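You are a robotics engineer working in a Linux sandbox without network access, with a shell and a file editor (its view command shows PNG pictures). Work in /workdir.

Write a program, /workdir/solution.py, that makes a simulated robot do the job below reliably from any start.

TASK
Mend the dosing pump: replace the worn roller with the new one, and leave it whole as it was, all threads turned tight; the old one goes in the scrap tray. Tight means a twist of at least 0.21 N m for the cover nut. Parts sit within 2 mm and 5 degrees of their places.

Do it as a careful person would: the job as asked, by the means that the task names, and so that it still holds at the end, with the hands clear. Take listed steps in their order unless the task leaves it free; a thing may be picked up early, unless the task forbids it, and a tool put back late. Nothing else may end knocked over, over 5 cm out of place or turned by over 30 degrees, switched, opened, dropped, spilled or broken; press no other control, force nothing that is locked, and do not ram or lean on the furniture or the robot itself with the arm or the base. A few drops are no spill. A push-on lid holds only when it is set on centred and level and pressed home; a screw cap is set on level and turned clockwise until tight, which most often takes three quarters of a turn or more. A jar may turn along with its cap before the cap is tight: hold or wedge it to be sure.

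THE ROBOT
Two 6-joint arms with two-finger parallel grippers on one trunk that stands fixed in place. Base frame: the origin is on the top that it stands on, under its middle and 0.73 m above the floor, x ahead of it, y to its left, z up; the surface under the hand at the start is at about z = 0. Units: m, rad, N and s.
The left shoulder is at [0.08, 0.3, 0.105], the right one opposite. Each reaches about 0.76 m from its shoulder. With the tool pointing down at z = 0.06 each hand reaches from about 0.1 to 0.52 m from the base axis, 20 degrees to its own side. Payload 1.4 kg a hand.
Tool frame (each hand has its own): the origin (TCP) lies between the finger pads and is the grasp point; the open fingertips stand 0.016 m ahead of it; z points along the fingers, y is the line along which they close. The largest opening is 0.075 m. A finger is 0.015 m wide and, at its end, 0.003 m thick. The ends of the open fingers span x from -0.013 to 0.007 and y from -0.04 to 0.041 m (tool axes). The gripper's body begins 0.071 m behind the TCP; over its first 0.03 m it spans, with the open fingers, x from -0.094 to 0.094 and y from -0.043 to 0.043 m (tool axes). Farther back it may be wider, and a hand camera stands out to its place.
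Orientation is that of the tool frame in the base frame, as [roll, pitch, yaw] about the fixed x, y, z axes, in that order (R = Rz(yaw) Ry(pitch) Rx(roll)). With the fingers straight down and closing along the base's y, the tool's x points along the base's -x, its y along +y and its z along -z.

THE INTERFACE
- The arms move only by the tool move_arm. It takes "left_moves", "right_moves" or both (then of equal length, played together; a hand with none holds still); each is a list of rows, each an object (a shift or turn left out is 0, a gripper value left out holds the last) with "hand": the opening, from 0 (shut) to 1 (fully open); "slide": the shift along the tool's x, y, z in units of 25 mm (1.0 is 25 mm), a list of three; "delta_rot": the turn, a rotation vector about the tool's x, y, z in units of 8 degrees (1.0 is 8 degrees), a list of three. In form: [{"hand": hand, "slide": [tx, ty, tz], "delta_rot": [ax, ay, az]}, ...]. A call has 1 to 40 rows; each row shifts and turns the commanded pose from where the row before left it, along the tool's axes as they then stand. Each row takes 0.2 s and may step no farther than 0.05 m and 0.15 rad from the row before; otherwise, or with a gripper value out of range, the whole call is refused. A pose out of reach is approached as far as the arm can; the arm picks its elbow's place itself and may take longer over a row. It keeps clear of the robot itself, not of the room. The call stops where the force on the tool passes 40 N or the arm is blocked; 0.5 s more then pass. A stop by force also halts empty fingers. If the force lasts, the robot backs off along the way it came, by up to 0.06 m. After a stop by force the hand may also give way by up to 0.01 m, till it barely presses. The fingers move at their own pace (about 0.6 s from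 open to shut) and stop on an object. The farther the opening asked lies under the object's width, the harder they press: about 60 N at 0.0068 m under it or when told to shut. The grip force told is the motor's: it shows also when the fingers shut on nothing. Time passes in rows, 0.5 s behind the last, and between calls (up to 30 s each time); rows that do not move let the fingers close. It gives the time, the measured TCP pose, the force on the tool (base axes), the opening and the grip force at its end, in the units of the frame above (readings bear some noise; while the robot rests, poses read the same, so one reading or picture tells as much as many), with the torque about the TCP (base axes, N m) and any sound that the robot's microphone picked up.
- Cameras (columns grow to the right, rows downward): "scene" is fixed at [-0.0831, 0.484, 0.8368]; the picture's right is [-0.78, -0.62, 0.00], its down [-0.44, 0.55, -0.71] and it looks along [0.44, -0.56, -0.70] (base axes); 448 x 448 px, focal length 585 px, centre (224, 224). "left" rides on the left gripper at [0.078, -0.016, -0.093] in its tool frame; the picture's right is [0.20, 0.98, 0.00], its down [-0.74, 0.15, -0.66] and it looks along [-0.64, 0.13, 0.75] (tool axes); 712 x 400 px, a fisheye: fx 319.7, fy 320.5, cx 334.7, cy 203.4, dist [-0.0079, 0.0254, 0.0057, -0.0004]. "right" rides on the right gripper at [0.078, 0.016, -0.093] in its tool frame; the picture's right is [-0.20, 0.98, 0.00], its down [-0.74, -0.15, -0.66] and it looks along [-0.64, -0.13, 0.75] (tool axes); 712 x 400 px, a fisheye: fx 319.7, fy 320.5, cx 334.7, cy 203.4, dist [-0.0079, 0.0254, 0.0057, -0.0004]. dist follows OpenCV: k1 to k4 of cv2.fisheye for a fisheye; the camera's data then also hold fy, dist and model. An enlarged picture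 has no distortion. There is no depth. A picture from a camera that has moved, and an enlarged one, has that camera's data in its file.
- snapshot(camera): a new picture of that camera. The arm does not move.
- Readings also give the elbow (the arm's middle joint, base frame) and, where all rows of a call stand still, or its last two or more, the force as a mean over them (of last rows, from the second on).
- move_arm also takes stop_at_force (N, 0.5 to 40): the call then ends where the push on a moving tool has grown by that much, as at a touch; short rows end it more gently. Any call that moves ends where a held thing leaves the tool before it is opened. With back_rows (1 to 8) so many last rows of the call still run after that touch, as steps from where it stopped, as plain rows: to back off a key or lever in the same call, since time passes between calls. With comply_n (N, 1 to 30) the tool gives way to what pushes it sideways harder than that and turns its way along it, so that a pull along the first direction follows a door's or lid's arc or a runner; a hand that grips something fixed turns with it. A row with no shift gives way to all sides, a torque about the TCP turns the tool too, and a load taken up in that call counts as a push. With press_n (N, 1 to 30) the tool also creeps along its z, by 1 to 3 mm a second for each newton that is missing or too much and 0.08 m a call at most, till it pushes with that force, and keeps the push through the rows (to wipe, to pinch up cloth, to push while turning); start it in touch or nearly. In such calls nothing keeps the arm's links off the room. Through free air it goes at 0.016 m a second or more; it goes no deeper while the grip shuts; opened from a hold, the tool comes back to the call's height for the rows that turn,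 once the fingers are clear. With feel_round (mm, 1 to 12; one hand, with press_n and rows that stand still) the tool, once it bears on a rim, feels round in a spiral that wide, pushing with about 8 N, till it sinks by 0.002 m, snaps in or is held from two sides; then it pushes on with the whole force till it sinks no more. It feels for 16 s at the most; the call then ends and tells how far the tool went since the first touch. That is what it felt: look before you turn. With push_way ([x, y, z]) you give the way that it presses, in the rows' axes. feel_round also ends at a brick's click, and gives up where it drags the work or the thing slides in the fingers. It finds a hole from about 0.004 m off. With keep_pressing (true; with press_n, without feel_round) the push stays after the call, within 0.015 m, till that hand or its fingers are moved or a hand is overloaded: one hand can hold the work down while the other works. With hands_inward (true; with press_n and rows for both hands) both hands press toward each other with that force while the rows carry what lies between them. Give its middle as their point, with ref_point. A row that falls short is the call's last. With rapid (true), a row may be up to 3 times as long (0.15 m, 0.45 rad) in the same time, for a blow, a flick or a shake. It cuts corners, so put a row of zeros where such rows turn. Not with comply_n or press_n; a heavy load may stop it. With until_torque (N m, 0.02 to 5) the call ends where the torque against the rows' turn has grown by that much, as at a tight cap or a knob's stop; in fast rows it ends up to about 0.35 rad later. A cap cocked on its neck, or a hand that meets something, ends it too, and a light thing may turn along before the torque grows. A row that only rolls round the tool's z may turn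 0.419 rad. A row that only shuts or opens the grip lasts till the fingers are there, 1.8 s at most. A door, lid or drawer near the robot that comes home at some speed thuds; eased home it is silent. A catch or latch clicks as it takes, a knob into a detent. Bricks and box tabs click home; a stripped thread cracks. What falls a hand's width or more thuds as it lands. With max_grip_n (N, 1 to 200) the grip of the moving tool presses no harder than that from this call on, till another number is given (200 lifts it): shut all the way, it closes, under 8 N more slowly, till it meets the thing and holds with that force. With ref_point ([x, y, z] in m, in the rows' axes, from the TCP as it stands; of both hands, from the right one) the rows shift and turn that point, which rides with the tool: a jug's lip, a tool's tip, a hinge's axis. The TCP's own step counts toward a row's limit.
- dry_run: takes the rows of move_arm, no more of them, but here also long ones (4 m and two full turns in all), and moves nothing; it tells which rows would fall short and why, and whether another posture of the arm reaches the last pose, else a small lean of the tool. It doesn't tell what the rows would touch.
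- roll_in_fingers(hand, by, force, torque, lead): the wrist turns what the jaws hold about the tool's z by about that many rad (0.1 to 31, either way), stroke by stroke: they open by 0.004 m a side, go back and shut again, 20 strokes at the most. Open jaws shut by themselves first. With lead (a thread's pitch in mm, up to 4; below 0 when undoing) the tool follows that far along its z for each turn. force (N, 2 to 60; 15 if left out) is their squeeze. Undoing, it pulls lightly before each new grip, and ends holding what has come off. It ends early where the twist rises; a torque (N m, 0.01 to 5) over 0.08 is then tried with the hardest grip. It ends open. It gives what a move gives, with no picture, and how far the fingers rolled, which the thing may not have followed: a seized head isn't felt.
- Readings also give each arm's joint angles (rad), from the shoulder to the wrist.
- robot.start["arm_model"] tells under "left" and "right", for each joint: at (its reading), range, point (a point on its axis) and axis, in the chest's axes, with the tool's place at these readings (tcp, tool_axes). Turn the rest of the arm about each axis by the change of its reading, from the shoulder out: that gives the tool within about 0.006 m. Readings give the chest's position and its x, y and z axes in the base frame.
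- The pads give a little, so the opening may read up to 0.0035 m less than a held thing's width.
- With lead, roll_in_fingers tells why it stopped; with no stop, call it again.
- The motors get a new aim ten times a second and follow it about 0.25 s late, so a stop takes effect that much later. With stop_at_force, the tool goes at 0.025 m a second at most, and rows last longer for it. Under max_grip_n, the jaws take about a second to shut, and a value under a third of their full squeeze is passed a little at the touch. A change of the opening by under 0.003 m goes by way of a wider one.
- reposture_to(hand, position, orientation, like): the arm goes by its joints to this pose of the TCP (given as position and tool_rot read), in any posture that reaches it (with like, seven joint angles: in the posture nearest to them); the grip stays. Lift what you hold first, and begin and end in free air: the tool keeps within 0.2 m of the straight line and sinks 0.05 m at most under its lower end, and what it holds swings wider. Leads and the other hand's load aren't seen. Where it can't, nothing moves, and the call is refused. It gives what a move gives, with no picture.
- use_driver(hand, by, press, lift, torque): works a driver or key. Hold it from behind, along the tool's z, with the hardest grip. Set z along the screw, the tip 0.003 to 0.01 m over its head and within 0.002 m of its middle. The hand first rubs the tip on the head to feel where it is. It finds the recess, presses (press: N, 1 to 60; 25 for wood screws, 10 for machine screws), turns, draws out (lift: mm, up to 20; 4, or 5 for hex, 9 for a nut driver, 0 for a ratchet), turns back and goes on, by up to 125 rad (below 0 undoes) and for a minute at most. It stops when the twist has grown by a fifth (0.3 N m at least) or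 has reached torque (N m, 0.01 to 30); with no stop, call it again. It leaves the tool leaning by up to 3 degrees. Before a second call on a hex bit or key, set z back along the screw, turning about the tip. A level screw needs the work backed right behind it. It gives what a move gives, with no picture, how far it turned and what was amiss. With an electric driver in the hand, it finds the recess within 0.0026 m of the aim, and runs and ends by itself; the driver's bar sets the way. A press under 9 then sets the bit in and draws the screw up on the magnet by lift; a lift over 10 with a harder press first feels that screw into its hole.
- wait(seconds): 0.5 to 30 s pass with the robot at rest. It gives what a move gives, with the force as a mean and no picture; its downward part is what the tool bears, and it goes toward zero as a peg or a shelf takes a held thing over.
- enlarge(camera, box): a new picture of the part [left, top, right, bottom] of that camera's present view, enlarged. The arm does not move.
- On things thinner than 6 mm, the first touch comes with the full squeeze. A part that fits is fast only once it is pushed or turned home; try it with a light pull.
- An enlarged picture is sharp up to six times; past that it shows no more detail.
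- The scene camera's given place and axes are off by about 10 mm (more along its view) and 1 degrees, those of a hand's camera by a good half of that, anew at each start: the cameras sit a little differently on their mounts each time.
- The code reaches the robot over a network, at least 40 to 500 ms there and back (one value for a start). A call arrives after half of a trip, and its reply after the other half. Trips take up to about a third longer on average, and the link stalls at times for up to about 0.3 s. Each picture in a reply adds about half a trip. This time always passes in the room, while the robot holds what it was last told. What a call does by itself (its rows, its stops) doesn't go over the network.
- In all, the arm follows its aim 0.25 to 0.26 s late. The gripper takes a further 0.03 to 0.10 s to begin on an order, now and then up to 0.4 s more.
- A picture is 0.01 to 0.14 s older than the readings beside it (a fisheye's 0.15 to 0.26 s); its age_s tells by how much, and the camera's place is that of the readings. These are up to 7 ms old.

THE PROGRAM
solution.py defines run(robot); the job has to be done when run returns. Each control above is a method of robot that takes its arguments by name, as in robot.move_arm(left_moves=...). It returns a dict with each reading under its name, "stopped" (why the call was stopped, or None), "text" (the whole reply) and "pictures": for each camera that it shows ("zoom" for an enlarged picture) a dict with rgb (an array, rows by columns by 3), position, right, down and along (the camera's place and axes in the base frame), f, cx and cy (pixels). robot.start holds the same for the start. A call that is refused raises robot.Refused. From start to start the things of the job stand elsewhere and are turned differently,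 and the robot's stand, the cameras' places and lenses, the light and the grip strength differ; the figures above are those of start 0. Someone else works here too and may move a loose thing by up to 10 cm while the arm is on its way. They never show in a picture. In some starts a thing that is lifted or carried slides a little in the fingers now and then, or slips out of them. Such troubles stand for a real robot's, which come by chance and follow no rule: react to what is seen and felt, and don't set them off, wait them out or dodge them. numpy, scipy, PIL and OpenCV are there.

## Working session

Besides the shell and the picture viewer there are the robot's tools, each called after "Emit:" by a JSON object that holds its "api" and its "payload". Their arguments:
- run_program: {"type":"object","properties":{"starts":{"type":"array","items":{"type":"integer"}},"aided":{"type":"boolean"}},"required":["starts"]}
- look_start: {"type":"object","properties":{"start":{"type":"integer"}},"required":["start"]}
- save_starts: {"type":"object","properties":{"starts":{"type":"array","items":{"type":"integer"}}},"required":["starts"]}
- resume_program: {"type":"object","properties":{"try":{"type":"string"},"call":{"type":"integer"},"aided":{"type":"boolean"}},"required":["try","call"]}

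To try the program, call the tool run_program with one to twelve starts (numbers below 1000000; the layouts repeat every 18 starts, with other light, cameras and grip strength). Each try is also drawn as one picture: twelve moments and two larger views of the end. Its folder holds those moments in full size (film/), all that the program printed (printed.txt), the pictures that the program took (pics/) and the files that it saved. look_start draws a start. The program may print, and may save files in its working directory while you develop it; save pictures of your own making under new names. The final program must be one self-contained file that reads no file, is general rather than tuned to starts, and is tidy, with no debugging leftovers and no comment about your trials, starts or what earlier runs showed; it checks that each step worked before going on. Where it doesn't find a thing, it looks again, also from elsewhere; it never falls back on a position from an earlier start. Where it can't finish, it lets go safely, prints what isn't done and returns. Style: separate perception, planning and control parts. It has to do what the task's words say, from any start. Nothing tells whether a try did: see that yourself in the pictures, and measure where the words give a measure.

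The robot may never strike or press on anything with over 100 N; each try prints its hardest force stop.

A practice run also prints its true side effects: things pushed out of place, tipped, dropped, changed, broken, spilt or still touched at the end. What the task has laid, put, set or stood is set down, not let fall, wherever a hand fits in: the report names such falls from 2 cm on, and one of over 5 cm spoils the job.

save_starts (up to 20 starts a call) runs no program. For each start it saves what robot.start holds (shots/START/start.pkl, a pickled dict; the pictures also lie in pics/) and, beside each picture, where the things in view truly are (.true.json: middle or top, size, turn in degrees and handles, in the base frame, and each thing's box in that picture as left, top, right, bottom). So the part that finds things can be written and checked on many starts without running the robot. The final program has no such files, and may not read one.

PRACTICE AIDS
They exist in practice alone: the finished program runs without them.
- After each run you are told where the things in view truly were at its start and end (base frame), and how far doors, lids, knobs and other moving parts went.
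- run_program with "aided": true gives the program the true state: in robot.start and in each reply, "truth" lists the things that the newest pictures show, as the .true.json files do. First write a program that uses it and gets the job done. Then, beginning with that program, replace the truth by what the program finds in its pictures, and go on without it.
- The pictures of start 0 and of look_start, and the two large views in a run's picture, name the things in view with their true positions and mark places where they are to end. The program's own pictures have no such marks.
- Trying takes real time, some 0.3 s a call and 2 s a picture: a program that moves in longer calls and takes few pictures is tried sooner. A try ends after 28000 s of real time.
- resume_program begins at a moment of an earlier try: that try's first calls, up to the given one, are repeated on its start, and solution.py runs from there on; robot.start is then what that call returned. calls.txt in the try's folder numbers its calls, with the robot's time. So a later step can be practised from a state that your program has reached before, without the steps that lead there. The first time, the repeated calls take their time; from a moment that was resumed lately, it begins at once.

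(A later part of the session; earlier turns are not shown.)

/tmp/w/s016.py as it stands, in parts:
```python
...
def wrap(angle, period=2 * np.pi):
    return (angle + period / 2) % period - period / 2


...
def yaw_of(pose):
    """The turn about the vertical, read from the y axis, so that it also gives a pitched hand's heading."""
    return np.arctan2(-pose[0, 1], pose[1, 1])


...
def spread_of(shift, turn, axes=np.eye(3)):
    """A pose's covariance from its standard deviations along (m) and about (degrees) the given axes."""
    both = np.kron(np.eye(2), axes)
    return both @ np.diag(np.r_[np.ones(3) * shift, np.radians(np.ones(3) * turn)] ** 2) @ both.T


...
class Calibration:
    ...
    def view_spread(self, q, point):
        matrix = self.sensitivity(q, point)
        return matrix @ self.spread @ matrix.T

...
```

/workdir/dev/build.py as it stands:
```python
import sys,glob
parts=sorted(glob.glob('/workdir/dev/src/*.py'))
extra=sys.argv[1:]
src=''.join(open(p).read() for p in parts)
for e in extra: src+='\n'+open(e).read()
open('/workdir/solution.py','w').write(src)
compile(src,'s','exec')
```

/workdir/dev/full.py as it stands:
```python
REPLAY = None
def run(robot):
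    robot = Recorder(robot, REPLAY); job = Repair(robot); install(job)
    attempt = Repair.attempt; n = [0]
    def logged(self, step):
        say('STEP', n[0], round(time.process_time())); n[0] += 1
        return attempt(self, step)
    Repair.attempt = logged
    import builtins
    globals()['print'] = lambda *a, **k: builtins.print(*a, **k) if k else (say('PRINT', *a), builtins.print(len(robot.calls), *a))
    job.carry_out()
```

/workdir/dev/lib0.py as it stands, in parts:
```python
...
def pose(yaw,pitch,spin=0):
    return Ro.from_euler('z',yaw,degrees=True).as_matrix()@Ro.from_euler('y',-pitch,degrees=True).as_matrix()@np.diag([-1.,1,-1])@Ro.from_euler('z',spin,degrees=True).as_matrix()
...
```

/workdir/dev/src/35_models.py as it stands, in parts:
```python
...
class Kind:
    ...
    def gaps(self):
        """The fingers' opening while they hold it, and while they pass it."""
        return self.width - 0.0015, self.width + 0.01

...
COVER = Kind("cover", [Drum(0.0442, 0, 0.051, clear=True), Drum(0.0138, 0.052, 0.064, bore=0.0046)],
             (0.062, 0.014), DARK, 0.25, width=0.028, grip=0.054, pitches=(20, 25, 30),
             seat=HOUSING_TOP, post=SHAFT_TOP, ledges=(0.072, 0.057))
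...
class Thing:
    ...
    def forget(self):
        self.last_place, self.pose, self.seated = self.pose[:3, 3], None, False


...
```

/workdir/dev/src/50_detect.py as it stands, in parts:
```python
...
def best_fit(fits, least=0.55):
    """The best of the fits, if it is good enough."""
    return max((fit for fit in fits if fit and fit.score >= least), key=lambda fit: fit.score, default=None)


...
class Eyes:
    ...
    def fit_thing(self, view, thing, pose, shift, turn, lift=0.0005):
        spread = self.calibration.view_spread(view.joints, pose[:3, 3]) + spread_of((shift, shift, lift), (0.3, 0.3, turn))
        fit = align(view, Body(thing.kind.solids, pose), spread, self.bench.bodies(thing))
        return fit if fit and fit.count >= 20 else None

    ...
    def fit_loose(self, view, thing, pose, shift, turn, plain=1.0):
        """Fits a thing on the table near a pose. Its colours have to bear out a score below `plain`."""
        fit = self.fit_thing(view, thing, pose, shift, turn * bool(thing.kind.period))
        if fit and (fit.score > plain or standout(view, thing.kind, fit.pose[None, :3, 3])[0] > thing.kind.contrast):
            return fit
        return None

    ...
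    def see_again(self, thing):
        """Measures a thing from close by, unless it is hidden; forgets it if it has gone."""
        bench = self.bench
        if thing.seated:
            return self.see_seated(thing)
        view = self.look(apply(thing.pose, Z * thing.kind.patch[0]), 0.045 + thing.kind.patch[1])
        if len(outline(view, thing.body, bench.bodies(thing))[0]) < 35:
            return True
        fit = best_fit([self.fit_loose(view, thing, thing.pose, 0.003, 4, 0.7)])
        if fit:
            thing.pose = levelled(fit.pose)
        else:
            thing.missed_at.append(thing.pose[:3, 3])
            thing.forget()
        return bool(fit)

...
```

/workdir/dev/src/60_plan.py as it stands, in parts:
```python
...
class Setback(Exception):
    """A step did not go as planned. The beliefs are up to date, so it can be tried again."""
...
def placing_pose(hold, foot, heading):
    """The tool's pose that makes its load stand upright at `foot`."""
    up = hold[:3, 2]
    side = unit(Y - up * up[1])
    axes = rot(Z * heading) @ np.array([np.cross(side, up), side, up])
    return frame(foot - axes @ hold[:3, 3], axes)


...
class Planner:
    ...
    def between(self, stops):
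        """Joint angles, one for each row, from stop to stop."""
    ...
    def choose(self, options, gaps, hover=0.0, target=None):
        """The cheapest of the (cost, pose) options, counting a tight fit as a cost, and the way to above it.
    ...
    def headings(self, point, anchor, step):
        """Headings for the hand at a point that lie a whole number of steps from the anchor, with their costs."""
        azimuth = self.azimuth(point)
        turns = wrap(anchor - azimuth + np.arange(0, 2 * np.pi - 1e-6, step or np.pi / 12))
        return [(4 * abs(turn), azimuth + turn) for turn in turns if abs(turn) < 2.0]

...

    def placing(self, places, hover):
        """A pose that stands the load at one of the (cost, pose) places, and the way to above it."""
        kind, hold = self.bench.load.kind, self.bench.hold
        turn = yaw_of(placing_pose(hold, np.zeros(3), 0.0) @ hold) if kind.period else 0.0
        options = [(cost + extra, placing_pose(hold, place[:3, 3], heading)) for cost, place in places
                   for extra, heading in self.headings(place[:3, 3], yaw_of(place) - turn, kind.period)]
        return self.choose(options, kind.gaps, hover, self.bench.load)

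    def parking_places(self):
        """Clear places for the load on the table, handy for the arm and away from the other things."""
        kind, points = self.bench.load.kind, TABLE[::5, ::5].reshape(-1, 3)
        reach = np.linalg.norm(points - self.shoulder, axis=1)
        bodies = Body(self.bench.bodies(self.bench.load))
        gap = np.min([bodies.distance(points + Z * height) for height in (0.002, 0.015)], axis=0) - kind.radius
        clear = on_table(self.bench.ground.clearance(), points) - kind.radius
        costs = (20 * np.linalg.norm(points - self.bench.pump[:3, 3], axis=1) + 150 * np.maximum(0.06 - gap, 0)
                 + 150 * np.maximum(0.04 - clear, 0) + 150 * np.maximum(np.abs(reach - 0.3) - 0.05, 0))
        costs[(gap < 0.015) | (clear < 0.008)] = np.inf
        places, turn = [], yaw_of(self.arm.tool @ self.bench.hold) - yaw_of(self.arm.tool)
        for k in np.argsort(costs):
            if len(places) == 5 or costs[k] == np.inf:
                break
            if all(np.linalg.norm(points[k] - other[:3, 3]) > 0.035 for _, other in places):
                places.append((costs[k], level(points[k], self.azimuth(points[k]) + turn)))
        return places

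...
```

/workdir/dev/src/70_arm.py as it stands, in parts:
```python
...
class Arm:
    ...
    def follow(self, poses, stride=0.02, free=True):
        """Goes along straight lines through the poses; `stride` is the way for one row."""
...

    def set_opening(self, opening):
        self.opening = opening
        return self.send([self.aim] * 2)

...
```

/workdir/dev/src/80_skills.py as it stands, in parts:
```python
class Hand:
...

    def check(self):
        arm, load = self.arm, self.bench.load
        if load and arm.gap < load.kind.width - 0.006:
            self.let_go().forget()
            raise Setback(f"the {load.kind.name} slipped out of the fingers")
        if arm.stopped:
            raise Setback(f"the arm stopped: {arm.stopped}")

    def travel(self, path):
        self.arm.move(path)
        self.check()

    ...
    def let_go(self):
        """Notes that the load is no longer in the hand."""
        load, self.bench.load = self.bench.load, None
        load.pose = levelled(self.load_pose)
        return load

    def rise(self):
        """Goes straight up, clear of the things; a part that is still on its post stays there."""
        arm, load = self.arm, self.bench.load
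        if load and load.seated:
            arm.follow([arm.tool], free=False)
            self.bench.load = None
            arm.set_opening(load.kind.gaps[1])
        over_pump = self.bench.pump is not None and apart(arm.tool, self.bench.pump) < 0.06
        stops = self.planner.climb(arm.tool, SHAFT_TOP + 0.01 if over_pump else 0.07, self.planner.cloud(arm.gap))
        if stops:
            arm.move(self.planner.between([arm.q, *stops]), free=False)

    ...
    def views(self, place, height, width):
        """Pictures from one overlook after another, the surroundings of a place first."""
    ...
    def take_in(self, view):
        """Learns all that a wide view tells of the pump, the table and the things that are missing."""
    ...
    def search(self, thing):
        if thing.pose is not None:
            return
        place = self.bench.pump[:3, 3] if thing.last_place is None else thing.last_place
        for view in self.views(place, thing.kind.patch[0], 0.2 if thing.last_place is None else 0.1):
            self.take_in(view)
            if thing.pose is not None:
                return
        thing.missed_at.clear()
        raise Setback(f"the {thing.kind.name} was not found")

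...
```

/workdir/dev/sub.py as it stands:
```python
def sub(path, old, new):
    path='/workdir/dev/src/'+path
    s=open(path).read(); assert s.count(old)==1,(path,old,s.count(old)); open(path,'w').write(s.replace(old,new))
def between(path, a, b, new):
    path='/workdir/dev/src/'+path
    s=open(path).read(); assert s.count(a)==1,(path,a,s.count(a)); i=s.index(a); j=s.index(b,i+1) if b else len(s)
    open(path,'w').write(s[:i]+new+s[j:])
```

View /workdir/dev/a.png

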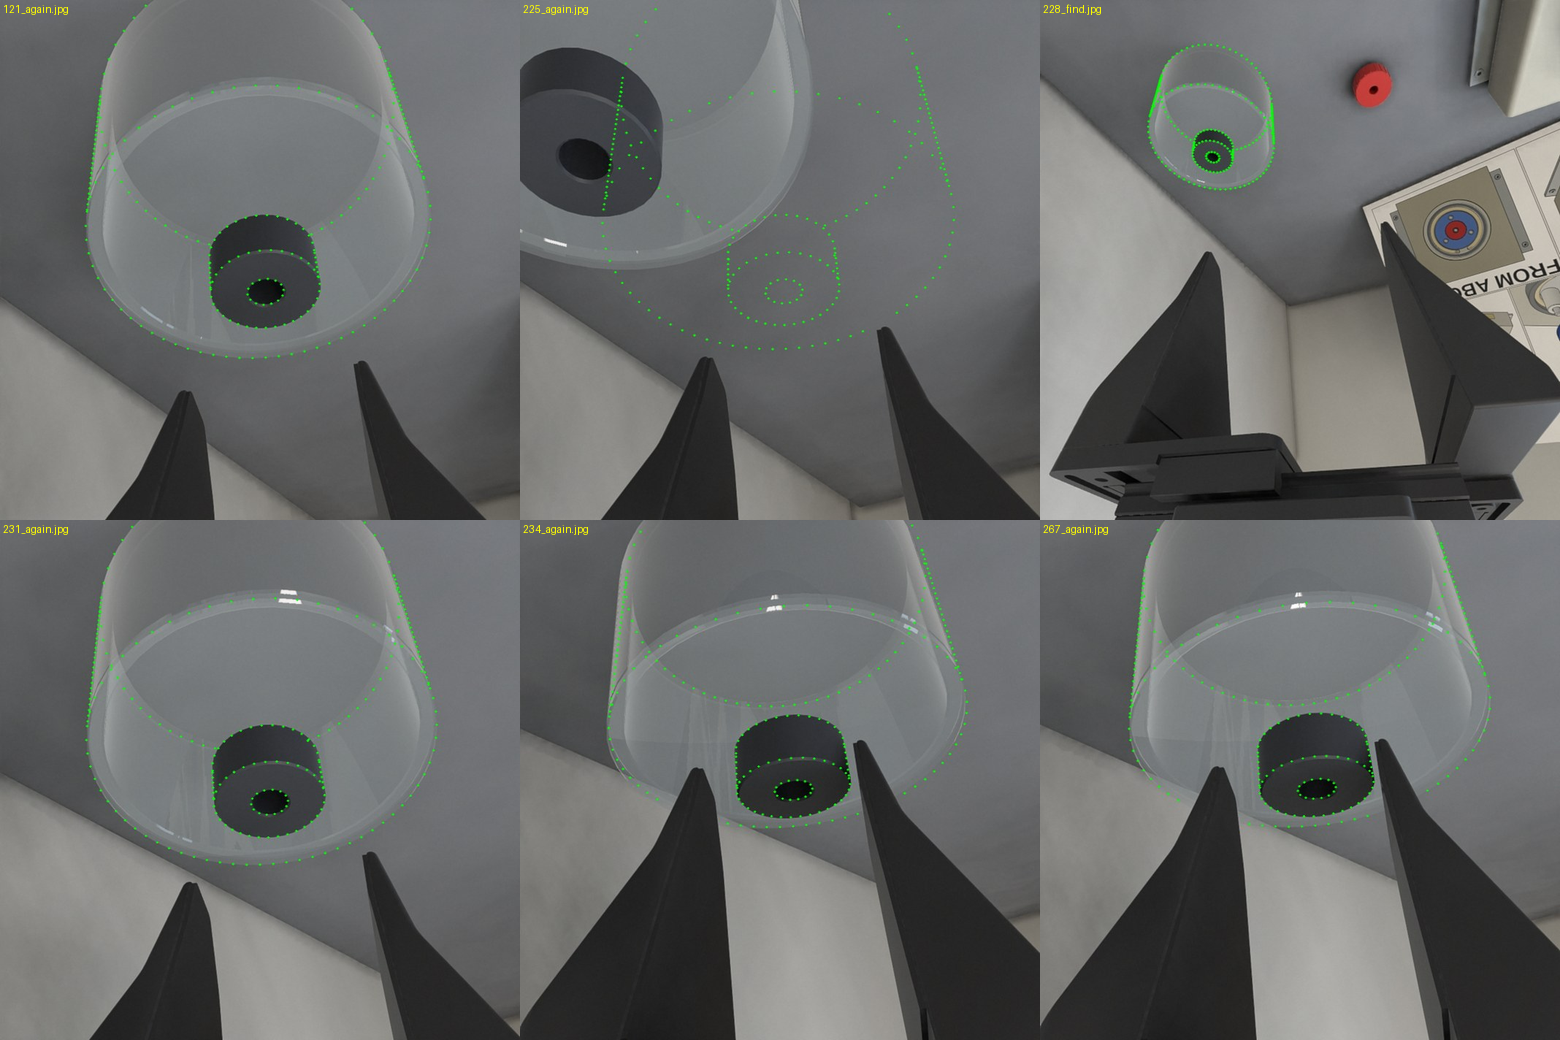

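```bash
cd /workdir/dev
python3 - <<'E'
from sub import *
between('80_skills.py','    def check(self):','    def travel(','''    def check(self):
        arm, load = self.arm, self.bench.load
        if load and arm.gap < load.kind.width - 0.006:
            self.let_go().forget()
            arm.ease_off()
            arm.set_opening(load.kind.gaps[1])
            raise Setback(f"the {load.kind.name} slipped out of the fingers")
        if arm.stopped:
            raise Setback(f"the arm stopped: {arm.stopped}")

''')
sub('80_skills.py','''            arm.follow([arm.tool], free=False)
            self.bench.load = None''','''            arm.ease_off()
            self.bench.load = None''')
sub('80_skills.py','''        arm.follow([arm.tool], free=False)
        load = self.let_go()''','''        arm.ease_off()
        load = self.let_go()''')
sub('70_arm.py','''    def set_opening(''','''    def ease_off(self):
        """Takes the command back to where the arm is, so that it no longer pushes."""
        self.follow([self.tool], free=False)

    def set_opening(''')
sub('80_skills.py','''        for view in self.views(place, thing.kind.patch[0], 0.2 if thing.last_place is None else 0.1):
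            self.take_in(view)
            if thing.pose is not None:
                return
        thing.missed_at.clear()
''','''        for count, view in enumerate(self.views(place, thing.kind.patch[0], 0.2 if thing.last_place is None else 0.1)):
            self.take_in(view)
            if thing.pose is not None:
                return
            if count == 4:
                thing.missed_at.clear()
''')
sub('50_detect.py','''        spread = self.calibration.view_spread(view.joints, pose[:3, 3]) + spread_of((shift, shift, lift), (0.3, 0.3, turn))
''','''        tilt = 100 * shift + 0.25
        spread = self.calibration.view_spread(view.joints, pose[:3, 3]) + spread_of((shift, shift, lift), (tilt, tilt, turn))
''')
sub('50_detect.py','''        fit = best_fit([self.fit_loose(view, thing, thing.pose, 0.003, 4, 0.7)])
''','''        fit = best_fit(self.fit_loose(view, thing, thing.pose, shift, 4, 0.7) for shift in (0.002, 0.005))
''')
between('60_plan.py','    def placing(self','    def parking_places','''    def placing(self, places, hover):
        """A pose that stands the load at one of the (cost, pose) places, and the way to above it."""
        kind, hold = self.bench.load.kind, self.bench.hold
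        turn, options = yaw_of(placing_pose(hold, np.zeros(3), 0.0) @ hold), []
        for cost, place in places:
            anchor = yaw_of(place) - turn
            options += [(cost + extra + 3 * (kind is COVER and abs(wrap(heading - anchor)) > 0.01),
                         placing_pose(hold, place[:3, 3], heading))
                        for extra, heading in self.headings(place[:3, 3], anchor, kind.period)]
        return self.choose(options, kind.gaps, hover, self.bench.load)

''')
E
grep -n "def fit_thing" -A6 src/50_detect.py
```

```text
163:    def fit_thing(self, view, thing, pose, shift, turn, lift=0.0005):
164-        tilt = 100 * shift + 0.25
165-        spread = self.calibration.view_spread(view.joints, pose[:3, 3]) + spread_of((shift, shift, lift), (tilt, tilt, turn))
166-        fit = align(view, Body(thing.kind.solids, pose), spread, self.bench.bodies(thing))
167-        return fit if fit and fit.count >= 20 else None
168-
169-    def see_ground(self, view):
```

```bash
cd /workdir/dev; python3 build.py devtools.py trace.py full.py
```

```text
(no output)
```

Emit:
{"api": "run_program", "payload": {"starts": [30,31,32,33,34,35,36,37,38,39,40,41], "aided": true}}

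```text
start 30: the program ran to its end; ended at 943 s after 469 calls; force stops 0; side effects: none; picture: runs/021_start30/film.png
truly, at the start (base frame, m): roller middle [0.335, 0.071, 0.012], turned -64.0 degrees; roller middle [0.345, -0.077, 0.061], turned -90.0 degrees; roller middle [0.345, -0.043, 0.061], turned -90.0 degrees; rotor disc middle [0.335, -0.06, 0.082], turned -90.0 degrees; pump cover middle [0.335, -0.06, 0.077], turned -90.0 degrees; cover nut middle [0.335, -0.06, 0.117], turned -90.0 degrees; worn roller middle [0.315, -0.06, 0.061], turned -90.0 degrees; scrap top [0.17, -0.061, 0.004], turned 36.0 degrees; waste cup middle [0.465, 0.27, 0.028], turned -90.0 degrees; assay plate middle [0.355, 0.265, 0.009], turned -90.0 degrees; dye vial middle [0.468, 0.34, 0.031], turned -90.0 degrees; plate cover middle [0.365, 0.352, 0.011], turned -90.0 degrees; swing arm middle [0.405, 0.45, 0.12], turned to 0.0 degrees (shut 0.0, open 90.0); plate gripper middle [0.235, 0.335, 0.062], turned 90.0 degrees; pump leaflet middle [0.561, -0.106, 0.133], turned -93.0 degrees; deck leaflet middle [0.594, 0.582, 0.133], turned -90.0 degrees
truly, at the end (base frame, m): roller middle [0.315, -0.06, 0.061], turned -110.0 degrees; roller middle [0.345, -0.077, 0.061], turned -90.0 degrees; roller middle [0.345, -0.043, 0.061], turned -90.0 degrees; rotor disc middle [0.336, -0.06, 0.082], turned -90.0 degrees; pump cover middle [0.335, -0.059, 0.077], turned -90.0 degrees; cover nut middle [0.335, -0.06, 0.117], turned 88.0 degrees; worn roller middle [0.159, -0.066, 0.016], turned -23.0 degrees; scrap top [0.171, -0.061, 0.004], turned 36.0 degrees; waste cup middle [0.465, 0.27, 0.028], turned -90.0 degrees; assay plate middle [0.355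, 0.265, 0.009], turned -90.0 degrees; dye vial middle [0.468, 0.34, 0.031], turned -90.0 degrees; plate cover middle [0.365, 0.352, 0.011], turned -90.0 degrees; swing arm middle [0.405, 0.45, 0.12], turned to 0.0 degrees (shut 0.0, open 90.0); plate gripper middle [0.235, 0.335, 0.062], turned 90.0 degrees; scrap tray middle [0.171, -0.061, 0.014], turned 36.0 degrees; pump leaflet middle [0.561, -0.106, 0.133], turned -93.0 degrees
truly, parts that move: swing arm turns from 0 (shut) to 90 (open) degrees: 0 at the start, 0 to 0 on the way, 0 at the end
467 The cover nut is down and held a twist of 0.59 N m.
469 The pump is mended.

start 31: the program ran to its end; ended at 687 s after 387 calls; force stops 0; side effects: none; picture: runs/021_start31/film.png
truly, at the start (base frame, m): roller middle [0.345, -0.185, 0.012], turned -131.0 degrees; roller middle [0.345, -0.077, 0.061], turned -90.0 degrees; roller middle [0.345, -0.043, 0.061], turned -90.0 degrees; rotor disc middle [0.335, -0.06, 0.082], turned -90.0 degrees; pump cover middle [0.335, -0.06, 0.077], turned -90.0 degrees; cover nut middle [0.335, -0.06, 0.117], turned -90.0 degrees; worn roller middle [0.315, -0.06, 0.061], turned -90.0 degrees; scrap top [0.23, 0.129, 0.004], turned 177.0 degrees; waste cup middle [0.465, 0.27, 0.028], turned -90.0 degrees; assay plate middle [0.355, 0.265, 0.009], turned -90.0 degrees; dye vial middle [0.468, 0.34, 0.031], turned -90.0 degrees; plate cover middle [0.365, 0.352, 0.011], turned -90.0 degrees; swing arm middle [0.405, 0.45, 0.12], turned to 0.0 degrees (shut 0.0, open 90.0); plate gripper middle [0.235, 0.335, 0.062], turned 90.0 degrees; scrap tray middle [0.23, 0.129, 0.014], turned 177.0 degrees; pump leaflet middle [0.569, -0.047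, 0.133], turned -74.0 degrees
truly, at the end (base frame, m): roller middle [0.315, -0.06, 0.061], turned -144.0 degrees; roller middle [0.345, -0.077, 0.061], turned -90.0 degrees; roller middle [0.345, -0.043, 0.061], turned -90.0 degrees; rotor disc middle [0.335, -0.06, 0.082], turned -90.0 degrees; pump cover middle [0.335, -0.061, 0.077], turned -90.0 degrees; cover nut middle [0.292, -0.222, 0.008], turned -154.0 degrees; worn roller middle [0.232, 0.11, 0.016], turned -32.0 degrees; scrap top [0.23, 0.129, 0.004], turned 177.0 degrees; waste cup middle [0.465, 0.27, 0.028], turned -90.0 degrees; assay plate middle [0.355, 0.265, 0.009], turned -90.0 degrees; dye vial middle [0.468, 0.34, 0.031], turned -90.0 degrees; plate cover middle [0.365, 0.352, 0.011], turned -90.0 degrees; swing arm middle [0.405, 0.45, 0.12], turned to 0.0 degrees (shut 0.0, open 90.0); plate gripper middle [0.235, 0.335, 0.062], turned 90.0 degrees; scrap tray middle [0.23, 0.129, 0.014], turned 177.0 degrees; deck leaflet middle [0.594, 0.582, 0.133], turned -90.0 degrees
truly, parts that move: swing arm turns from 0 (shut) to 90 (open) degrees: 0 at the start, 0 to 0 on the way, 0 at the end
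16 Setback: the arm stopped: stopped in row 10 (right hand): the arm was blocked; the commanded pose is now the measured one.
41 Setback: the pump was not found.
374 Setback: there is no clear way for the hand.
375 Setback: there is no clear way for the hand.
375 Setback: there is no clear way for the hand.
375 Setback: there is no clear way for the hand.
375 Setback: there is no clear way for the hand.
375 Setback: there is no clear way for the hand.
387 Not done: put back and tighten the cover nut.

start 32: the program ran to its end; ended at 784 s after 481 calls; force stops 0; side effects: none; picture: runs/021_start32/film.png
truly, at the start (base frame, m): roller middle [0.227, -0.06, 0.012], turned -123.0 degrees; roller middle [0.345, -0.077, 0.061], turned -90.0 degrees; rotor disc middle [0.335, -0.06, 0.082], turned -90.0 degrees; pump cover middle [0.335, -0.06, 0.077], turned -90.0 degrees; cover nut middle [0.335, -0.06, 0.117], turned -90.0 degrees; scrap top [0.2, 0.102, 0.004], turned 166.0 degrees; waste cup middle [0.465, 0.27, 0.028], turned -90.0 degrees; assay plate middle [0.355, 0.265, 0.009], turned -90.0 degrees; dye vial middle [0.468, 0.34, 0.031], turned -90.0 degrees; plate cover middle [0.365, 0.352, 0.011], turned -90.0 degrees; swing arm middle [0.405, 0.45, 0.12], turned to 0.0 degrees (shut 0.0, open 90.0); plate gripper middle [0.235, 0.335, 0.062], turned 90.0 degrees; pump leaflet middle [0.561, -0.203, 0.133], turned -90.0 degrees; scrap tray middle [0.2, 0.102, 0.014], turned 166.0 degrees; deck leaflet middle [0.594, 0.582, 0.133], turned -90.0 degrees
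truly, at the end (base frame, m): roller middle [0.315, -0.06, 0.061], turned 163.0 degrees; roller middle [0.345, -0.077, 0.061], turned -90.0 degrees; rotor disc middle [0.335, -0.059, 0.082], turned -90.0 degrees; pump cover middle [0.335, -0.06, 0.077], turned -90.0 degrees; cover nut middle [0.335, -0.06, 0.117], turned 81.0 degrees; worn roller middle [0.194, 0.081, 0.016], turned -14.0 degrees; scrap top [0.2, 0.102, 0.004], turned 166.0 degrees; waste cup middle [0.465, 0.27, 0.028], turned -90.0 degrees; assay plate middle [0.355, 0.265, 0.009], turned -90.0 degrees; dye vial middle [0.468, 0.34, 0.031], turned -90.0 degrees; plate cover middle [0.365, 0.352, 0.011], turned -90.0 degrees; swing arm middle [0.405, 0.45, 0.12], turned to 0.0 degrees (shut 0.0, open 90.0); plate gripper middle [0.235, 0.335, 0.062], turned 90.0 degrees; pump leaflet middle [0.561, -0.203, 0.133], turned -90.0 degrees; scrap tray middle [0.2, 0.102, 0.014], turned 166.0 degrees; deck leaflet middle [0.594, 0.582, 0.133], turned -90.0 degrees
truly, parts that move: swing arm turns from 0 (shut) to 90 (open) degrees: 0 at the start, 0 to 0 on the way, 0 at the end
479 The cover nut is down and held a twist of 0.66 N m.
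481 The pump is mended.

start 33: the program ran to its end; ended at 847 s after 497 calls; force stops 0; side effects: none; picture: runs/021_start33/film.png
truly, at the start (base frame, m): roller middle [0.194, -0.103, 0.012], turned -25.0 degrees; roller middle [0.345, -0.077, 0.061], turned -90.0 degrees; rotor disc middle [0.335, -0.06, 0.082], turned -90.0 degrees; pump cover middle [0.335, -0.06, 0.077], turned -90.0 degrees; cover nut middle [0.335, -0.06, 0.117], turned -90.0 degrees; worn roller middle [0.315, -0.06, 0.061], turned -90.0 degrees; scrap top [0.356, 0.143, 0.004], turned 24.0 degrees; assay plate middle [0.355, 0.265, 0.009], turned -90.0 degrees; waste cup middle [0.465, 0.27, 0.028], turned -90.0 degrees; dye vial middle [0.468, 0.34, 0.031], turned -90.0 degrees; plate cover middle [0.365, 0.352, 0.011], turned -90.0 degrees; swing arm middle [0.405, 0.45, 0.12], turned to 0.0 degrees (shut 0.0, open 90.0); plate gripper middle [0.235, 0.335, 0.062], turned 90.0 degrees; scrap tray middle [0.356, 0.143, 0.014], turned 24.0 degrees; pump leaflet middle [0.565, -0.007, 0.133], turned -94.0 degrees; deck leaflet middle [0.594, 0.582, 0.133], turned -90.0 degrees
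truly, at the end (base frame, m): roller middle [0.315, -0.06, 0.061], turned -84.0 degrees; roller middle [0.345, -0.077, 0.061], turned -90.0 degrees; rotor disc middle [0.335, -0.059, 0.082], turned -90.0 degrees; pump cover middle [0.335, -0.06, 0.077], turned -90.0 degrees; cover nut middle [0.335, -0.06, 0.117], turned 104.0 degrees; worn roller middle [0.345, 0.139, 0.016], turned -37.0 degrees; scrap top [0.356, 0.143, 0.004], turned 24.0 degrees; assay plate middle [0.355, 0.265, 0.009], turned -90.0 degrees; waste cup middle [0.465, 0.27, 0.028], turned -90.0 degrees; dye vial middle [0.468, 0.34, 0.031], turned -90.0 degrees; plate cover middle [0.365, 0.352, 0.011], turned -90.0 degrees; swing arm middle [0.405, 0.45, 0.12], turned to 0.0 degrees (shut 0.0, open 90.0); plate gripper middle [0.235, 0.335, 0.062], turned 90.0 degrees; scrap tray middle [0.356, 0.143, 0.014], turned 24.0 degrees; pump leaflet middle [0.565, -0.007, 0.133], turned -94.0 degrees; deck leaflet middle [0.594, 0.582, 0.133], turned -90.0 degrees
truly, parts that move: swing arm turns from 0 (shut) to 90 (open) degrees: 0 at the start, 0 to 0 on the way, 0 at the end
21 Setback: something holds the hand off its place.
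309 Setback: something holds the hand off its place.
495 The cover nut is down and held a twist of 0.63 N m.
497 The pump is mended.

start 34: the program ran to its end; ended at 856 s after 520 calls; force stops 0; side effects: none; picture: runs/021_start34/film.png
truly, at the start (base frame, m): roller middle [0.215, 0.082, 0.012], turned -96.0 degrees; roller middle [0.345, -0.077, 0.061], turned -90.0 degrees; rotor disc middle [0.335, -0.06, 0.082], turned -90.0 degrees; pump cover middle [0.335, -0.06, 0.077], turned -90.0 degrees; cover nut middle [0.335, -0.06, 0.117], turned -90.0 degrees; worn roller middle [0.315, -0.06, 0.061], turned -90.0 degrees; scrap top [0.326, 0.104, 0.004], turned -55.0 degrees; assay plate middle [0.355, 0.265, 0.009], turned -90.0 degrees; waste cup middle [0.465, 0.27, 0.028], turned -90.0 degrees; dye vial middle [0.468, 0.34, 0.031], turned -90.0 degrees; plate cover middle [0.365, 0.352, 0.011], turned -90.0 degrees; swing arm middle [0.405, 0.45, 0.12], turned to 0.0 degrees (shut 0.0, open 90.0); plate gripper middle [0.235, 0.335, 0.062], turned 90.0 degrees; scrap tray middle [0.326, 0.104, 0.014], turned -55.0 degrees; pump leaflet middle [0.579, -0.04, 0.133], turned -82.0 degrees; deck leaflet middle [0.594, 0.582, 0.133], turned -90.0 degrees
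truly, at the end (base frame, m): roller middle [0.315, -0.06, 0.061], turned -157.0 degrees; roller middle [0.345, -0.077, 0.061], turned -90.0 degrees; rotor disc middle [0.335, -0.06, 0.082], turned -90.0 degrees; pump cover middle [0.335, -0.06, 0.077], turned -90.0 degrees; cover nut middle [0.335, -0.06, 0.117], turned -38.0 degrees; worn roller middle [0.31, 0.092, 0.016], turned -38.0 degrees; scrap top [0.326, 0.104, 0.004], turned -55.0 degrees; assay plate middle [0.355, 0.265, 0.009], turned -90.0 degrees; waste cup middle [0.465, 0.27, 0.028], turned -90.0 degrees; dye vial middle [0.468, 0.34, 0.031], turned -90.0 degrees; plate cover middle [0.365, 0.352, 0.011], turned -90.0 degrees; swing arm middle [0.405, 0.45, 0.12], turned to 0.0 degrees (shut 0.0, open 90.0); plate gripper middle [0.235, 0.335, 0.062], turned 90.0 degrees; scrap tray middle [0.326, 0.104, 0.014], turned -55.0 degrees; deck leaflet middle [0.594, 0.582, 0.133], turned -90.0 degrees; pump leaflet middle [0.579, -0.04, 0.133], turned -82.0 degrees
truly, parts that move: swing arm turns from 0 (shut) to 90 (open) degrees: 0 at the start, 0 to 0 on the way, 0 at the end
518 The cover nut is down and held a twist of 0.48 N m.
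520 The pump is mended.

start 35: the program ran to its end; ended at 930 s after 567 calls; force stops 0; side effects: none; picture: runs/021_start35/film.png
truly, at the start (base frame, m): roller middle [0.425, -0.001, 0.012], turned -103.0 degrees; roller middle [0.345, -0.077, 0.061], turned -90.0 degrees; rotor disc middle [0.335, -0.06, 0.082], turned -90.0 degrees; pump cover middle [0.335, -0.06, 0.077], turned -90.0 degrees; worn roller middle [0.315, -0.06, 0.061], turned -90.0 degrees; scrap top [0.316, 0.108, 0.004], turned -98.0 degrees; assay plate middle [0.355, 0.265, 0.009], turned -90.0 degrees; waste cup middle [0.465, 0.27, 0.028], turned -90.0 degrees; dye vial middle [0.468, 0.34, 0.031], turned -90.0 degrees; plate cover middle [0.365, 0.352, 0.011], turned -90.0 degrees; swing arm middle [0.405, 0.45, 0.12], turned to 0.0 degrees (shut 0.0, open 90.0); plate gripper middle [0.235, 0.335, 0.062], turned 90.0 degrees; scrap tray middle [0.316, 0.108, 0.014], turned -98.0 degrees; pump leaflet middle [0.568, -0.009, 0.133], turned -86.0 degrees; deck leaflet middle [0.594, 0.582, 0.133], turned -90.0 degrees
truly, at the end (base frame, m): roller middle [0.315, -0.06, 0.061], turned -101.0 degrees; roller middle [0.345, -0.077, 0.061], turned -90.0 degrees; rotor disc middle [0.335, -0.06, 0.082], turned -90.0 degrees; pump cover middle [0.335, -0.06, 0.077], turned -122.0 degrees; cover nut middle [0.335, -0.06, 0.117], turned 111.0 degrees; worn roller middle [0.319, 0.095, 0.016], turned -38.0 degrees; scrap top [0.316, 0.108, 0.004], turned -98.0 degrees; assay plate middle [0.355, 0.265, 0.009], turned -90.0 degrees; waste cup middle [0.465, 0.27, 0.028], turned -90.0 degrees; dye vial middle [0.468, 0.34, 0.031], turned -90.0 degrees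; plate cover middle [0.365, 0.352, 0.011], turned -90.0 degrees; swing arm middle [0.405, 0.45, 0.12], turned to 0.0 degrees (shut 0.0, open 90.0); plate gripper middle [0.235, 0.335, 0.062], turned 90.0 degrees; scrap tray middle [0.316, 0.108, 0.014], turned -98.0 degrees; deck leaflet middle [0.594, 0.582, 0.133], turned -90.0 degrees; pump leaflet middle [0.568, -0.009, 0.133], turned -86.0 degrees
truly, parts that move: swing arm turns from 0 (shut) to 90 (open) degrees: 0 at the start, 0 to 0 on the way, 0 at the end
287 Setback: the cover slipped out of the fingers.
565 The cover nut is down and held a twist of 0.50 N m.
567 The pump is mended.

start 36: the program ran to its end; ended at 1111 s after 636 calls; force stops 0; side effects: none; picture: runs/021_start36/film.png
truly, at the start (base frame, m): roller middle [0.248, 0.052, 0.012], turned 102.0 degrees; roller middle [0.345, -0.077, 0.061], turned -90.0 degrees; roller middle [0.345, -0.043, 0.061], turned -90.0 degrees; rotor disc middle [0.335, -0.06, 0.082], turned -90.0 degrees; pump cover middle [0.335, -0.06, 0.077], turned -90.0 degrees; cover nut middle [0.335, -0.06, 0.117], turned -90.0 degrees; worn roller middle [0.315, -0.06, 0.061], turned -90.0 degrees; scrap top [0.362, 0.103, 0.004], turned -97.0 degrees; waste cup middle [0.465, 0.27, 0.028], turned -90.0 degrees; assay plate middle [0.355, 0.265, 0.009], turned -90.0 degrees; dye vial middle [0.468, 0.34, 0.031], turned -90.0 degrees; plate cover middle [0.365, 0.352, 0.011], turned -90.0 degrees; swing arm middle [0.405, 0.45, 0.12], turned to 0.0 degrees (shut 0.0, open 90.0); plate gripper middle [0.235, 0.335, 0.062], turned 90.0 degrees; pump leaflet middle [0.568, -0.167, 0.133], turned -85.0 degrees; scrap tray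 middle [0.362, 0.103, 0.014], turned -97.0 degrees
truly, at the end (base frame, m): roller middle [0.315, -0.06, 0.061], turned 45.0 degrees; roller middle [0.345, -0.077, 0.061], turned -90.0 degrees; roller middle [0.345, -0.043, 0.061], turned -90.0 degrees; rotor disc middle [0.335, -0.06, 0.082], turned -90.0 degrees; pump cover middle [0.335, -0.06, 0.077], turned -90.0 degrees; cover nut middle [0.335, -0.06, 0.119], turned -178.0 degrees; worn roller middle [0.367, 0.116, 0.016], turned -37.0 degrees; scrap top [0.362, 0.103, 0.004], turned -97.0 degrees; waste cup middle [0.465, 0.27, 0.028], turned -90.0 degrees; assay plate middle [0.355, 0.265, 0.009], turned -90.0 degrees; dye vial middle [0.468, 0.34, 0.031], turned -90.0 degrees; plate cover middle [0.365, 0.352, 0.011], turned -90.0 degrees; swing arm middle [0.405, 0.45, 0.12], turned to 0.0 degrees (shut 0.0, open 90.0); plate gripper middle [0.235, 0.335, 0.062], turned 90.0 degrees; scrap tray middle [0.362, 0.103, 0.014], turned -97.0 degrees; pump leaflet middle [0.568, -0.167, 0.133], turned -85.0 degrees
truly, parts that move: swing arm turns from 0 (shut) to 90 (open) degrees: 0 at the start, 0 to 0 on the way, 0 at the end
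381 Setback: the cover nut does not go on.
570 Setback: something holds the hand off its place.
586 Setback: something holds the hand off its place.
602 Setback: something holds the hand off its place.
611 Setback: something holds the hand off its place.
633 Setback: something holds the hand off its place.
636 Not done: put back and tighten the cover nut.

start 37: the program ran to its end; ended at 555 s after 361 calls; force stops 0; side effects: none; picture: runs/021_start37/film.png
truly, at the start (base frame, m): roller middle [0.421, -0.074, 0.012], turned -43.0 degrees; roller middle [0.345, -0.077, 0.061], turned -90.0 degrees; roller middle [0.345, -0.043, 0.061], turned -90.0 degrees; rotor disc middle [0.335, -0.06, 0.082], turned -90.0 degrees; pump cover middle [0.335, -0.06, 0.077], turned -90.0 degrees; cover nut middle [0.335, -0.06, 0.117], turned -90.0 degrees; worn roller middle [0.315, -0.06, 0.061], turned -90.0 degrees; scrap top [0.378, 0.1, 0.004], turned -88.0 degrees; waste cup middle [0.465, 0.27, 0.028], turned -90.0 degrees; assay plate middle [0.355, 0.265, 0.009], turned -90.0 degrees; dye vial middle [0.468, 0.34, 0.031], turned -90.0 degrees; plate cover middle [0.365, 0.352, 0.011], turned -90.0 degrees; swing arm middle [0.405, 0.45, 0.12], turned to 0.0 degrees (shut 0.0, open 90.0); plate gripper middle [0.235, 0.335, 0.062], turned 90.0 degrees; scrap tray middle [0.378, 0.1, 0.014], turned -88.0 degrees; pump leaflet middle [0.556, 0.017, 0.133], turned -89.0 degrees
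truly, at the end (base frame, m): roller middle [0.315, -0.06, 0.061], turned -41.0 degrees; roller middle [0.345, -0.077, 0.061], turned -90.0 degrees; roller middle [0.345, -0.043, 0.061], turned -90.0 degrees; rotor disc middle [0.335, -0.06, 0.082], turned -90.0 degrees; pump cover middle [0.335, -0.06, 0.077], turned -90.0 degrees; cover nut middle [0.191, -0.014, 0.008], turned -9.0 degrees; worn roller middle [0.354, 0.093, 0.016], turned -44.0 degrees; scrap top [0.378, 0.1, 0.004], turned -88.0 degrees; waste cup middle [0.465, 0.27, 0.028], turned -90.0 degrees; assay plate middle [0.355, 0.265, 0.009], turned -90.0 degrees; dye vial middle [0.468, 0.34, 0.031], turned -90.0 degrees; plate cover middle [0.365, 0.352, 0.011], turned -90.0 degrees; swing arm middle [0.405, 0.45, 0.12], turned to 0.0 degrees (shut 0.0, open 90.0); plate gripper middle [0.235, 0.335, 0.062], turned 90.0 degrees; scrap tray middle [0.378, 0.1, 0.014], turned -88.0 degrees; pump leaflet middle [0.556, 0.017, 0.133], turned -89.0 degrees
truly, parts that move: swing arm turns from 0 (shut) to 90 (open) degrees: 0 at the start, 0 to 0 on the way, 0 at the end
349 Setback: there is no clear way for the hand.
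350 Setback: there is no clear way for the hand.
350 Setback: there is no clear way for the hand.
350 Setback: there is no clear way for the hand.
350 Setback: there is no clear way for the hand.
350 Setback: there is no clear way for the hand.
361 Not done: put back and tighten the cover nut.

start 38: the program ran to its end; ended at 868 s after 465 calls; force stops 0; side effects: none; picture: runs/021_start38/film.png
truly, at the start (base frame, m): roller middle [0.333, -0.248, 0.012], turned 76.0 degrees; roller middle [0.295, -0.127, 0.061], turned -90.0 degrees; roller middle [0.295, -0.093, 0.061], turned -90.0 degrees; rotor disc middle [0.285, -0.11, 0.082], turned -90.0 degrees; pump cover middle [0.285, -0.11, 0.077], turned -90.0 degrees; cover nut middle [0.285, -0.11, 0.117], turned -90.0 degrees; worn roller middle [0.265, -0.11, 0.061], turned -90.0 degrees; scrap top [0.286, 0.081, 0.004], turned -124.0 degrees; dye vial middle [0.418, 0.29, 0.031], turned -90.0 degrees; swing arm middle [0.355, 0.4, 0.12], turned to 0.0 degrees (shut 0.0, open 90.0); waste cup middle [0.415, 0.22, 0.028], turned -90.0 degrees; plate cover middle [0.315, 0.302, 0.011], turned -90.0 degrees; assay plate middle [0.305, 0.215, 0.009], turned -90.0 degrees; plate gripper middle [0.185, 0.285, 0.062], turned 90.0 degrees; pump leaflet middle [0.509, -0.088, 0.133], turned -86.0 degrees; scrap tray middle [0.286, 0.081, 0.014], turned -124.0 degrees
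truly, at the end (base frame, m): roller middle [0.265, -0.11, 0.061], turned 66.0 degrees; roller middle [0.295, -0.127, 0.061], turned -90.0 degrees; roller middle [0.295, -0.093, 0.061], turned -90.0 degrees; rotor disc middle [0.286, -0.11, 0.082], turned -90.0 degrees; pump cover middle [0.285, -0.11, 0.077], turned -90.0 degrees; cover nut middle [0.285, -0.11, 0.117], turned 158.0 degrees; worn roller middle [0.28, 0.073, 0.016], turned -34.0 degrees; scrap top [0.286, 0.081, 0.004], turned -124.0 degrees; dye vial middle [0.418, 0.29, 0.031], turned -90.0 degrees; swing arm middle [0.355, 0.4, 0.12], turned to 0.0 degrees (shut 0.0, open 90.0); waste cup middle [0.415, 0.22, 0.028], turned -90.0 degrees; plate cover middle [0.315, 0.302, 0.011], turned -90.0 degrees; assay plate middle [0.305, 0.215, 0.009], turned -90.0 degrees; plate gripper middle [0.185, 0.285, 0.062], turned 90.0 degrees; scrap tray middle [0.286, 0.081, 0.014], turned -124.0 degrees; deck leaflet middle [0.544, 0.532, 0.133], turned -90.0 degrees
truly, parts that move: swing arm turns from 0 (shut) to 90 (open) degrees: 0 at the start, 0 to 0 on the way, 0 at the end
463 The cover nut is down and held a twist of 0.64 N m.
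465 The pump is mended.

start 39: the program ran to its end; ended at 912 s after 461 calls; force stops 0; side effects: none; picture: runs/021_start39/film.png
truly, at the start (base frame, m): roller middle [0.38, 0.0, 0.012], turned -35.0 degrees; roller middle [0.345, -0.127, 0.061], turned -90.0 degrees; roller middle [0.345, -0.093, 0.061], turned -90.0 degrees; rotor disc middle [0.335, -0.11, 0.082], turned -90.0 degrees; pump cover middle [0.335, -0.11, 0.077], turned -90.0 degrees; cover nut middle [0.335, -0.11, 0.117], turned -90.0 degrees; worn roller middle [0.315, -0.11, 0.061], turned -90.0 degrees; scrap top [0.138, 0.035, 0.004], turned -71.0 degrees; assay plate middle [0.355, 0.215, 0.009], turned -90.0 degrees; waste cup middle [0.465, 0.22, 0.028], turned -90.0 degrees; plate cover middle [0.365, 0.302, 0.011], turned -90.0 degrees; dye vial middle [0.468, 0.29, 0.031], turned -90.0 degrees; plate gripper middle [0.235, 0.285, 0.062], turned 90.0 degrees; swing arm middle [0.405, 0.4, 0.12], turned to 0.0 degrees (shut 0.0, open 90.0); pump leaflet middle [0.576, -0.09, 0.133], turned -96.0 degrees; scrap tray middle [0.138, 0.035, 0.014], turned -71.0 degrees
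truly, at the end (base frame, m): roller middle [0.315, -0.11, 0.061], turned -67.0 degrees; roller middle [0.345, -0.127, 0.061], turned -90.0 degrees; roller middle [0.345, -0.093, 0.061], turned -90.0 degrees; rotor disc middle [0.335, -0.11, 0.082], turned -90.0 degrees; pump cover middle [0.336, -0.11, 0.077], turned -90.0 degrees; cover nut middle [0.335, -0.11, 0.117], turned 154.0 degrees; worn roller middle [0.149, 0.027, 0.016], turned -11.0 degrees; scrap top [0.138, 0.035, 0.004], turned -71.0 degrees; assay plate middle [0.355, 0.215, 0.009], turned -90.0 degrees; waste cup middle [0.465, 0.22, 0.028], turned -90.0 degrees; dye vial middle [0.468, 0.29, 0.031], turned -90.0 degrees; plate cover middle [0.365, 0.302, 0.011], turned -90.0 degrees; plate gripper middle [0.235, 0.285, 0.062], turned 90.0 degrees; swing arm middle [0.405, 0.4, 0.12], turned to 0.0 degrees (shut 0.0, open 90.0); scrap tray middle [0.138, 0.035, 0.014], turned -71.0 degrees; pump leaflet middle [0.576, -0.09, 0.133], turned -96.0 degrees
truly, parts that move: swing arm turns from 0 (shut) to 90 (open) degrees: 0 at the start, 0 to 0 on the way, 0 at the end
459 The cover nut is down and held a twist of 0.54 N m.
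461 The pump is mended.

start 40: the program ran to its end; ended at 825 s after 466 calls; force stops 0; side effects: none; picture: runs/021_start40/film.png
truly, at the start (base frame, m): roller middle [0.252, 0.011, 0.012], turned 112.0 degrees; roller middle [0.295, -0.127, 0.061], turned -90.0 degrees; roller middle [0.295, -0.093, 0.061], turned -90.0 degrees; rotor disc middle [0.285, -0.11, 0.082], turned -90.0 degrees; pump cover middle [0.285, -0.11, 0.077], turned -90.0 degrees; cover nut middle [0.285, -0.11, 0.117], turned -90.0 degrees; worn roller middle [0.265, -0.11, 0.061], turned -90.0 degrees; scrap top [0.156, 0.094, 0.004], turned 108.0 degrees; dye vial middle [0.418, 0.29, 0.031], turned -90.0 degrees; swing arm middle [0.355, 0.4, 0.12], turned to 0.0 degrees (shut 0.0, open 90.0); waste cup middle [0.415, 0.22, 0.028], turned -90.0 degrees; plate cover middle [0.315, 0.302, 0.011], turned -90.0 degrees; assay plate middle [0.305, 0.215, 0.009], turned -90.0 degrees; plate gripper middle [0.185, 0.285, 0.062], turned 90.0 degrees; pump leaflet middle [0.508, -0.073, 0.133], turned -79.0 degrees; deck leaflet middle [0.544, 0.532, 0.133], turned -90.0 degrees
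truly, at the end (base frame, m): roller middle [0.265, -0.11, 0.061], turned 69.0 degrees; roller middle [0.295, -0.127, 0.061], turned -90.0 degrees; roller middle [0.295, -0.093, 0.061], turned -90.0 degrees; rotor disc middle [0.284, -0.11, 0.082], turned -90.0 degrees; pump cover middle [0.285, -0.11, 0.077], turned -90.0 degrees; cover nut middle [0.285, -0.11, 0.117], turned 163.0 degrees; worn roller middle [0.145, 0.08, 0.016], turned -12.0 degrees; scrap top [0.156, 0.094, 0.004], turned 108.0 degrees; dye vial middle [0.418, 0.29, 0.031], turned -90.0 degrees; swing arm middle [0.355, 0.4, 0.12], turned to 0.0 degrees (shut 0.0, open 90.0); waste cup middle [0.415, 0.22, 0.028], turned -90.0 degrees; plate cover middle [0.315, 0.302, 0.011], turned -90.0 degrees; assay plate middle [0.305, 0.215, 0.009], turned -90.0 degrees; plate gripper middle [0.185, 0.285, 0.062], turned 90.0 degrees; deck leaflet middle [0.544, 0.532, 0.133], turned -90.0 degrees; pump leaflet middle [0.508, -0.073, 0.133], turned -79.0 degrees
truly, parts that move: swing arm turns from 0 (shut) to 90 (open) degrees: 0 at the start, 0 to 0 on the way, 0 at the end
170 Setback: the new roller is not where it was.
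464 The cover nut is down and held a twist of 0.48 N m.
466 The pump is mended.

start 41: the program ran to its end; ended at 989 s after 525 calls; force stops 0; side effects: none; picture: runs/021_start41/film.png
truly, at the start (base frame, m): roller middle [0.251, 0.046, 0.012], turned 88.0 degrees; roller middle [0.345, -0.077, 0.061], turned -90.0 degrees; roller middle [0.345, -0.043, 0.061], turned -90.0 degrees; rotor disc middle [0.335, -0.06, 0.082], turned -90.0 degrees; pump cover middle [0.335, -0.06, 0.077], turned -90.0 degrees; cover nut middle [0.335, -0.06, 0.117], turned -90.0 degrees; worn roller middle [0.315, -0.06, 0.061], turned -90.0 degrees; scrap top [0.311, 0.159, 0.004], turned -80.0 degrees; waste cup middle [0.465, 0.27, 0.028], turned -90.0 degrees; assay plate middle [0.355, 0.265, 0.009], turned -90.0 degrees; dye vial middle [0.468, 0.34, 0.031], turned -90.0 degrees; plate cover middle [0.365, 0.352, 0.011], turned -90.0 degrees; swing arm middle [0.405, 0.45, 0.12], turned to 0.0 degrees (shut 0.0, open 90.0); plate gripper middle [0.235, 0.335, 0.062], turned 90.0 degrees; scrap tray middle [0.311, 0.159, 0.014], turned -80.0 degrees; pump leaflet middle [0.511, -0.113, 0.133], turned -93.0 degrees
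truly, at the end (base frame, m): roller middle [0.315, -0.06, 0.061], turned 26.0 degrees; roller middle [0.345, -0.077, 0.061], turned -90.0 degrees; roller middle [0.345, -0.043, 0.061], turned -90.0 degrees; rotor disc middle [0.335, -0.06, 0.082], turned -90.0 degrees; pump cover middle [0.336, -0.06, 0.077], turned -90.0 degrees; cover nut middle [0.335, -0.06, 0.117], turned 140.0 degrees; scrap top [0.311, 0.159, 0.004], turned -80.0 degrees; waste cup middle [0.465, 0.27, 0.028], turned -90.0 degrees; assay plate middle [0.355, 0.265, 0.009], turned -90.0 degrees; dye vial middle [0.468, 0.34, 0.031], turned -90.0 degrees; plate cover middle [0.365, 0.352, 0.011], turned -90.0 degrees; swing arm middle [0.405, 0.45, 0.12], turned to 0.0 degrees (shut 0.0, open 90.0); plate gripper middle [0.235, 0.335, 0.062], turned 90.0 degrees; scrap tray middle [0.311, 0.159, 0.014], turned -80.0 degrees; pump leaflet middle [0.511, -0.113, 0.133], turned -93.0 degrees; deck leaflet middle [0.594, 0.582, 0.133], turned -90.0 degrees
truly, parts that move: swing arm turns from 0 (shut) to 90 (open) degrees: 0 at the start, 0 to 0 on the way, 0 at the end
523 The cover nut is down and held a twist of 0.51 N m.
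525 The pump is mended.
```

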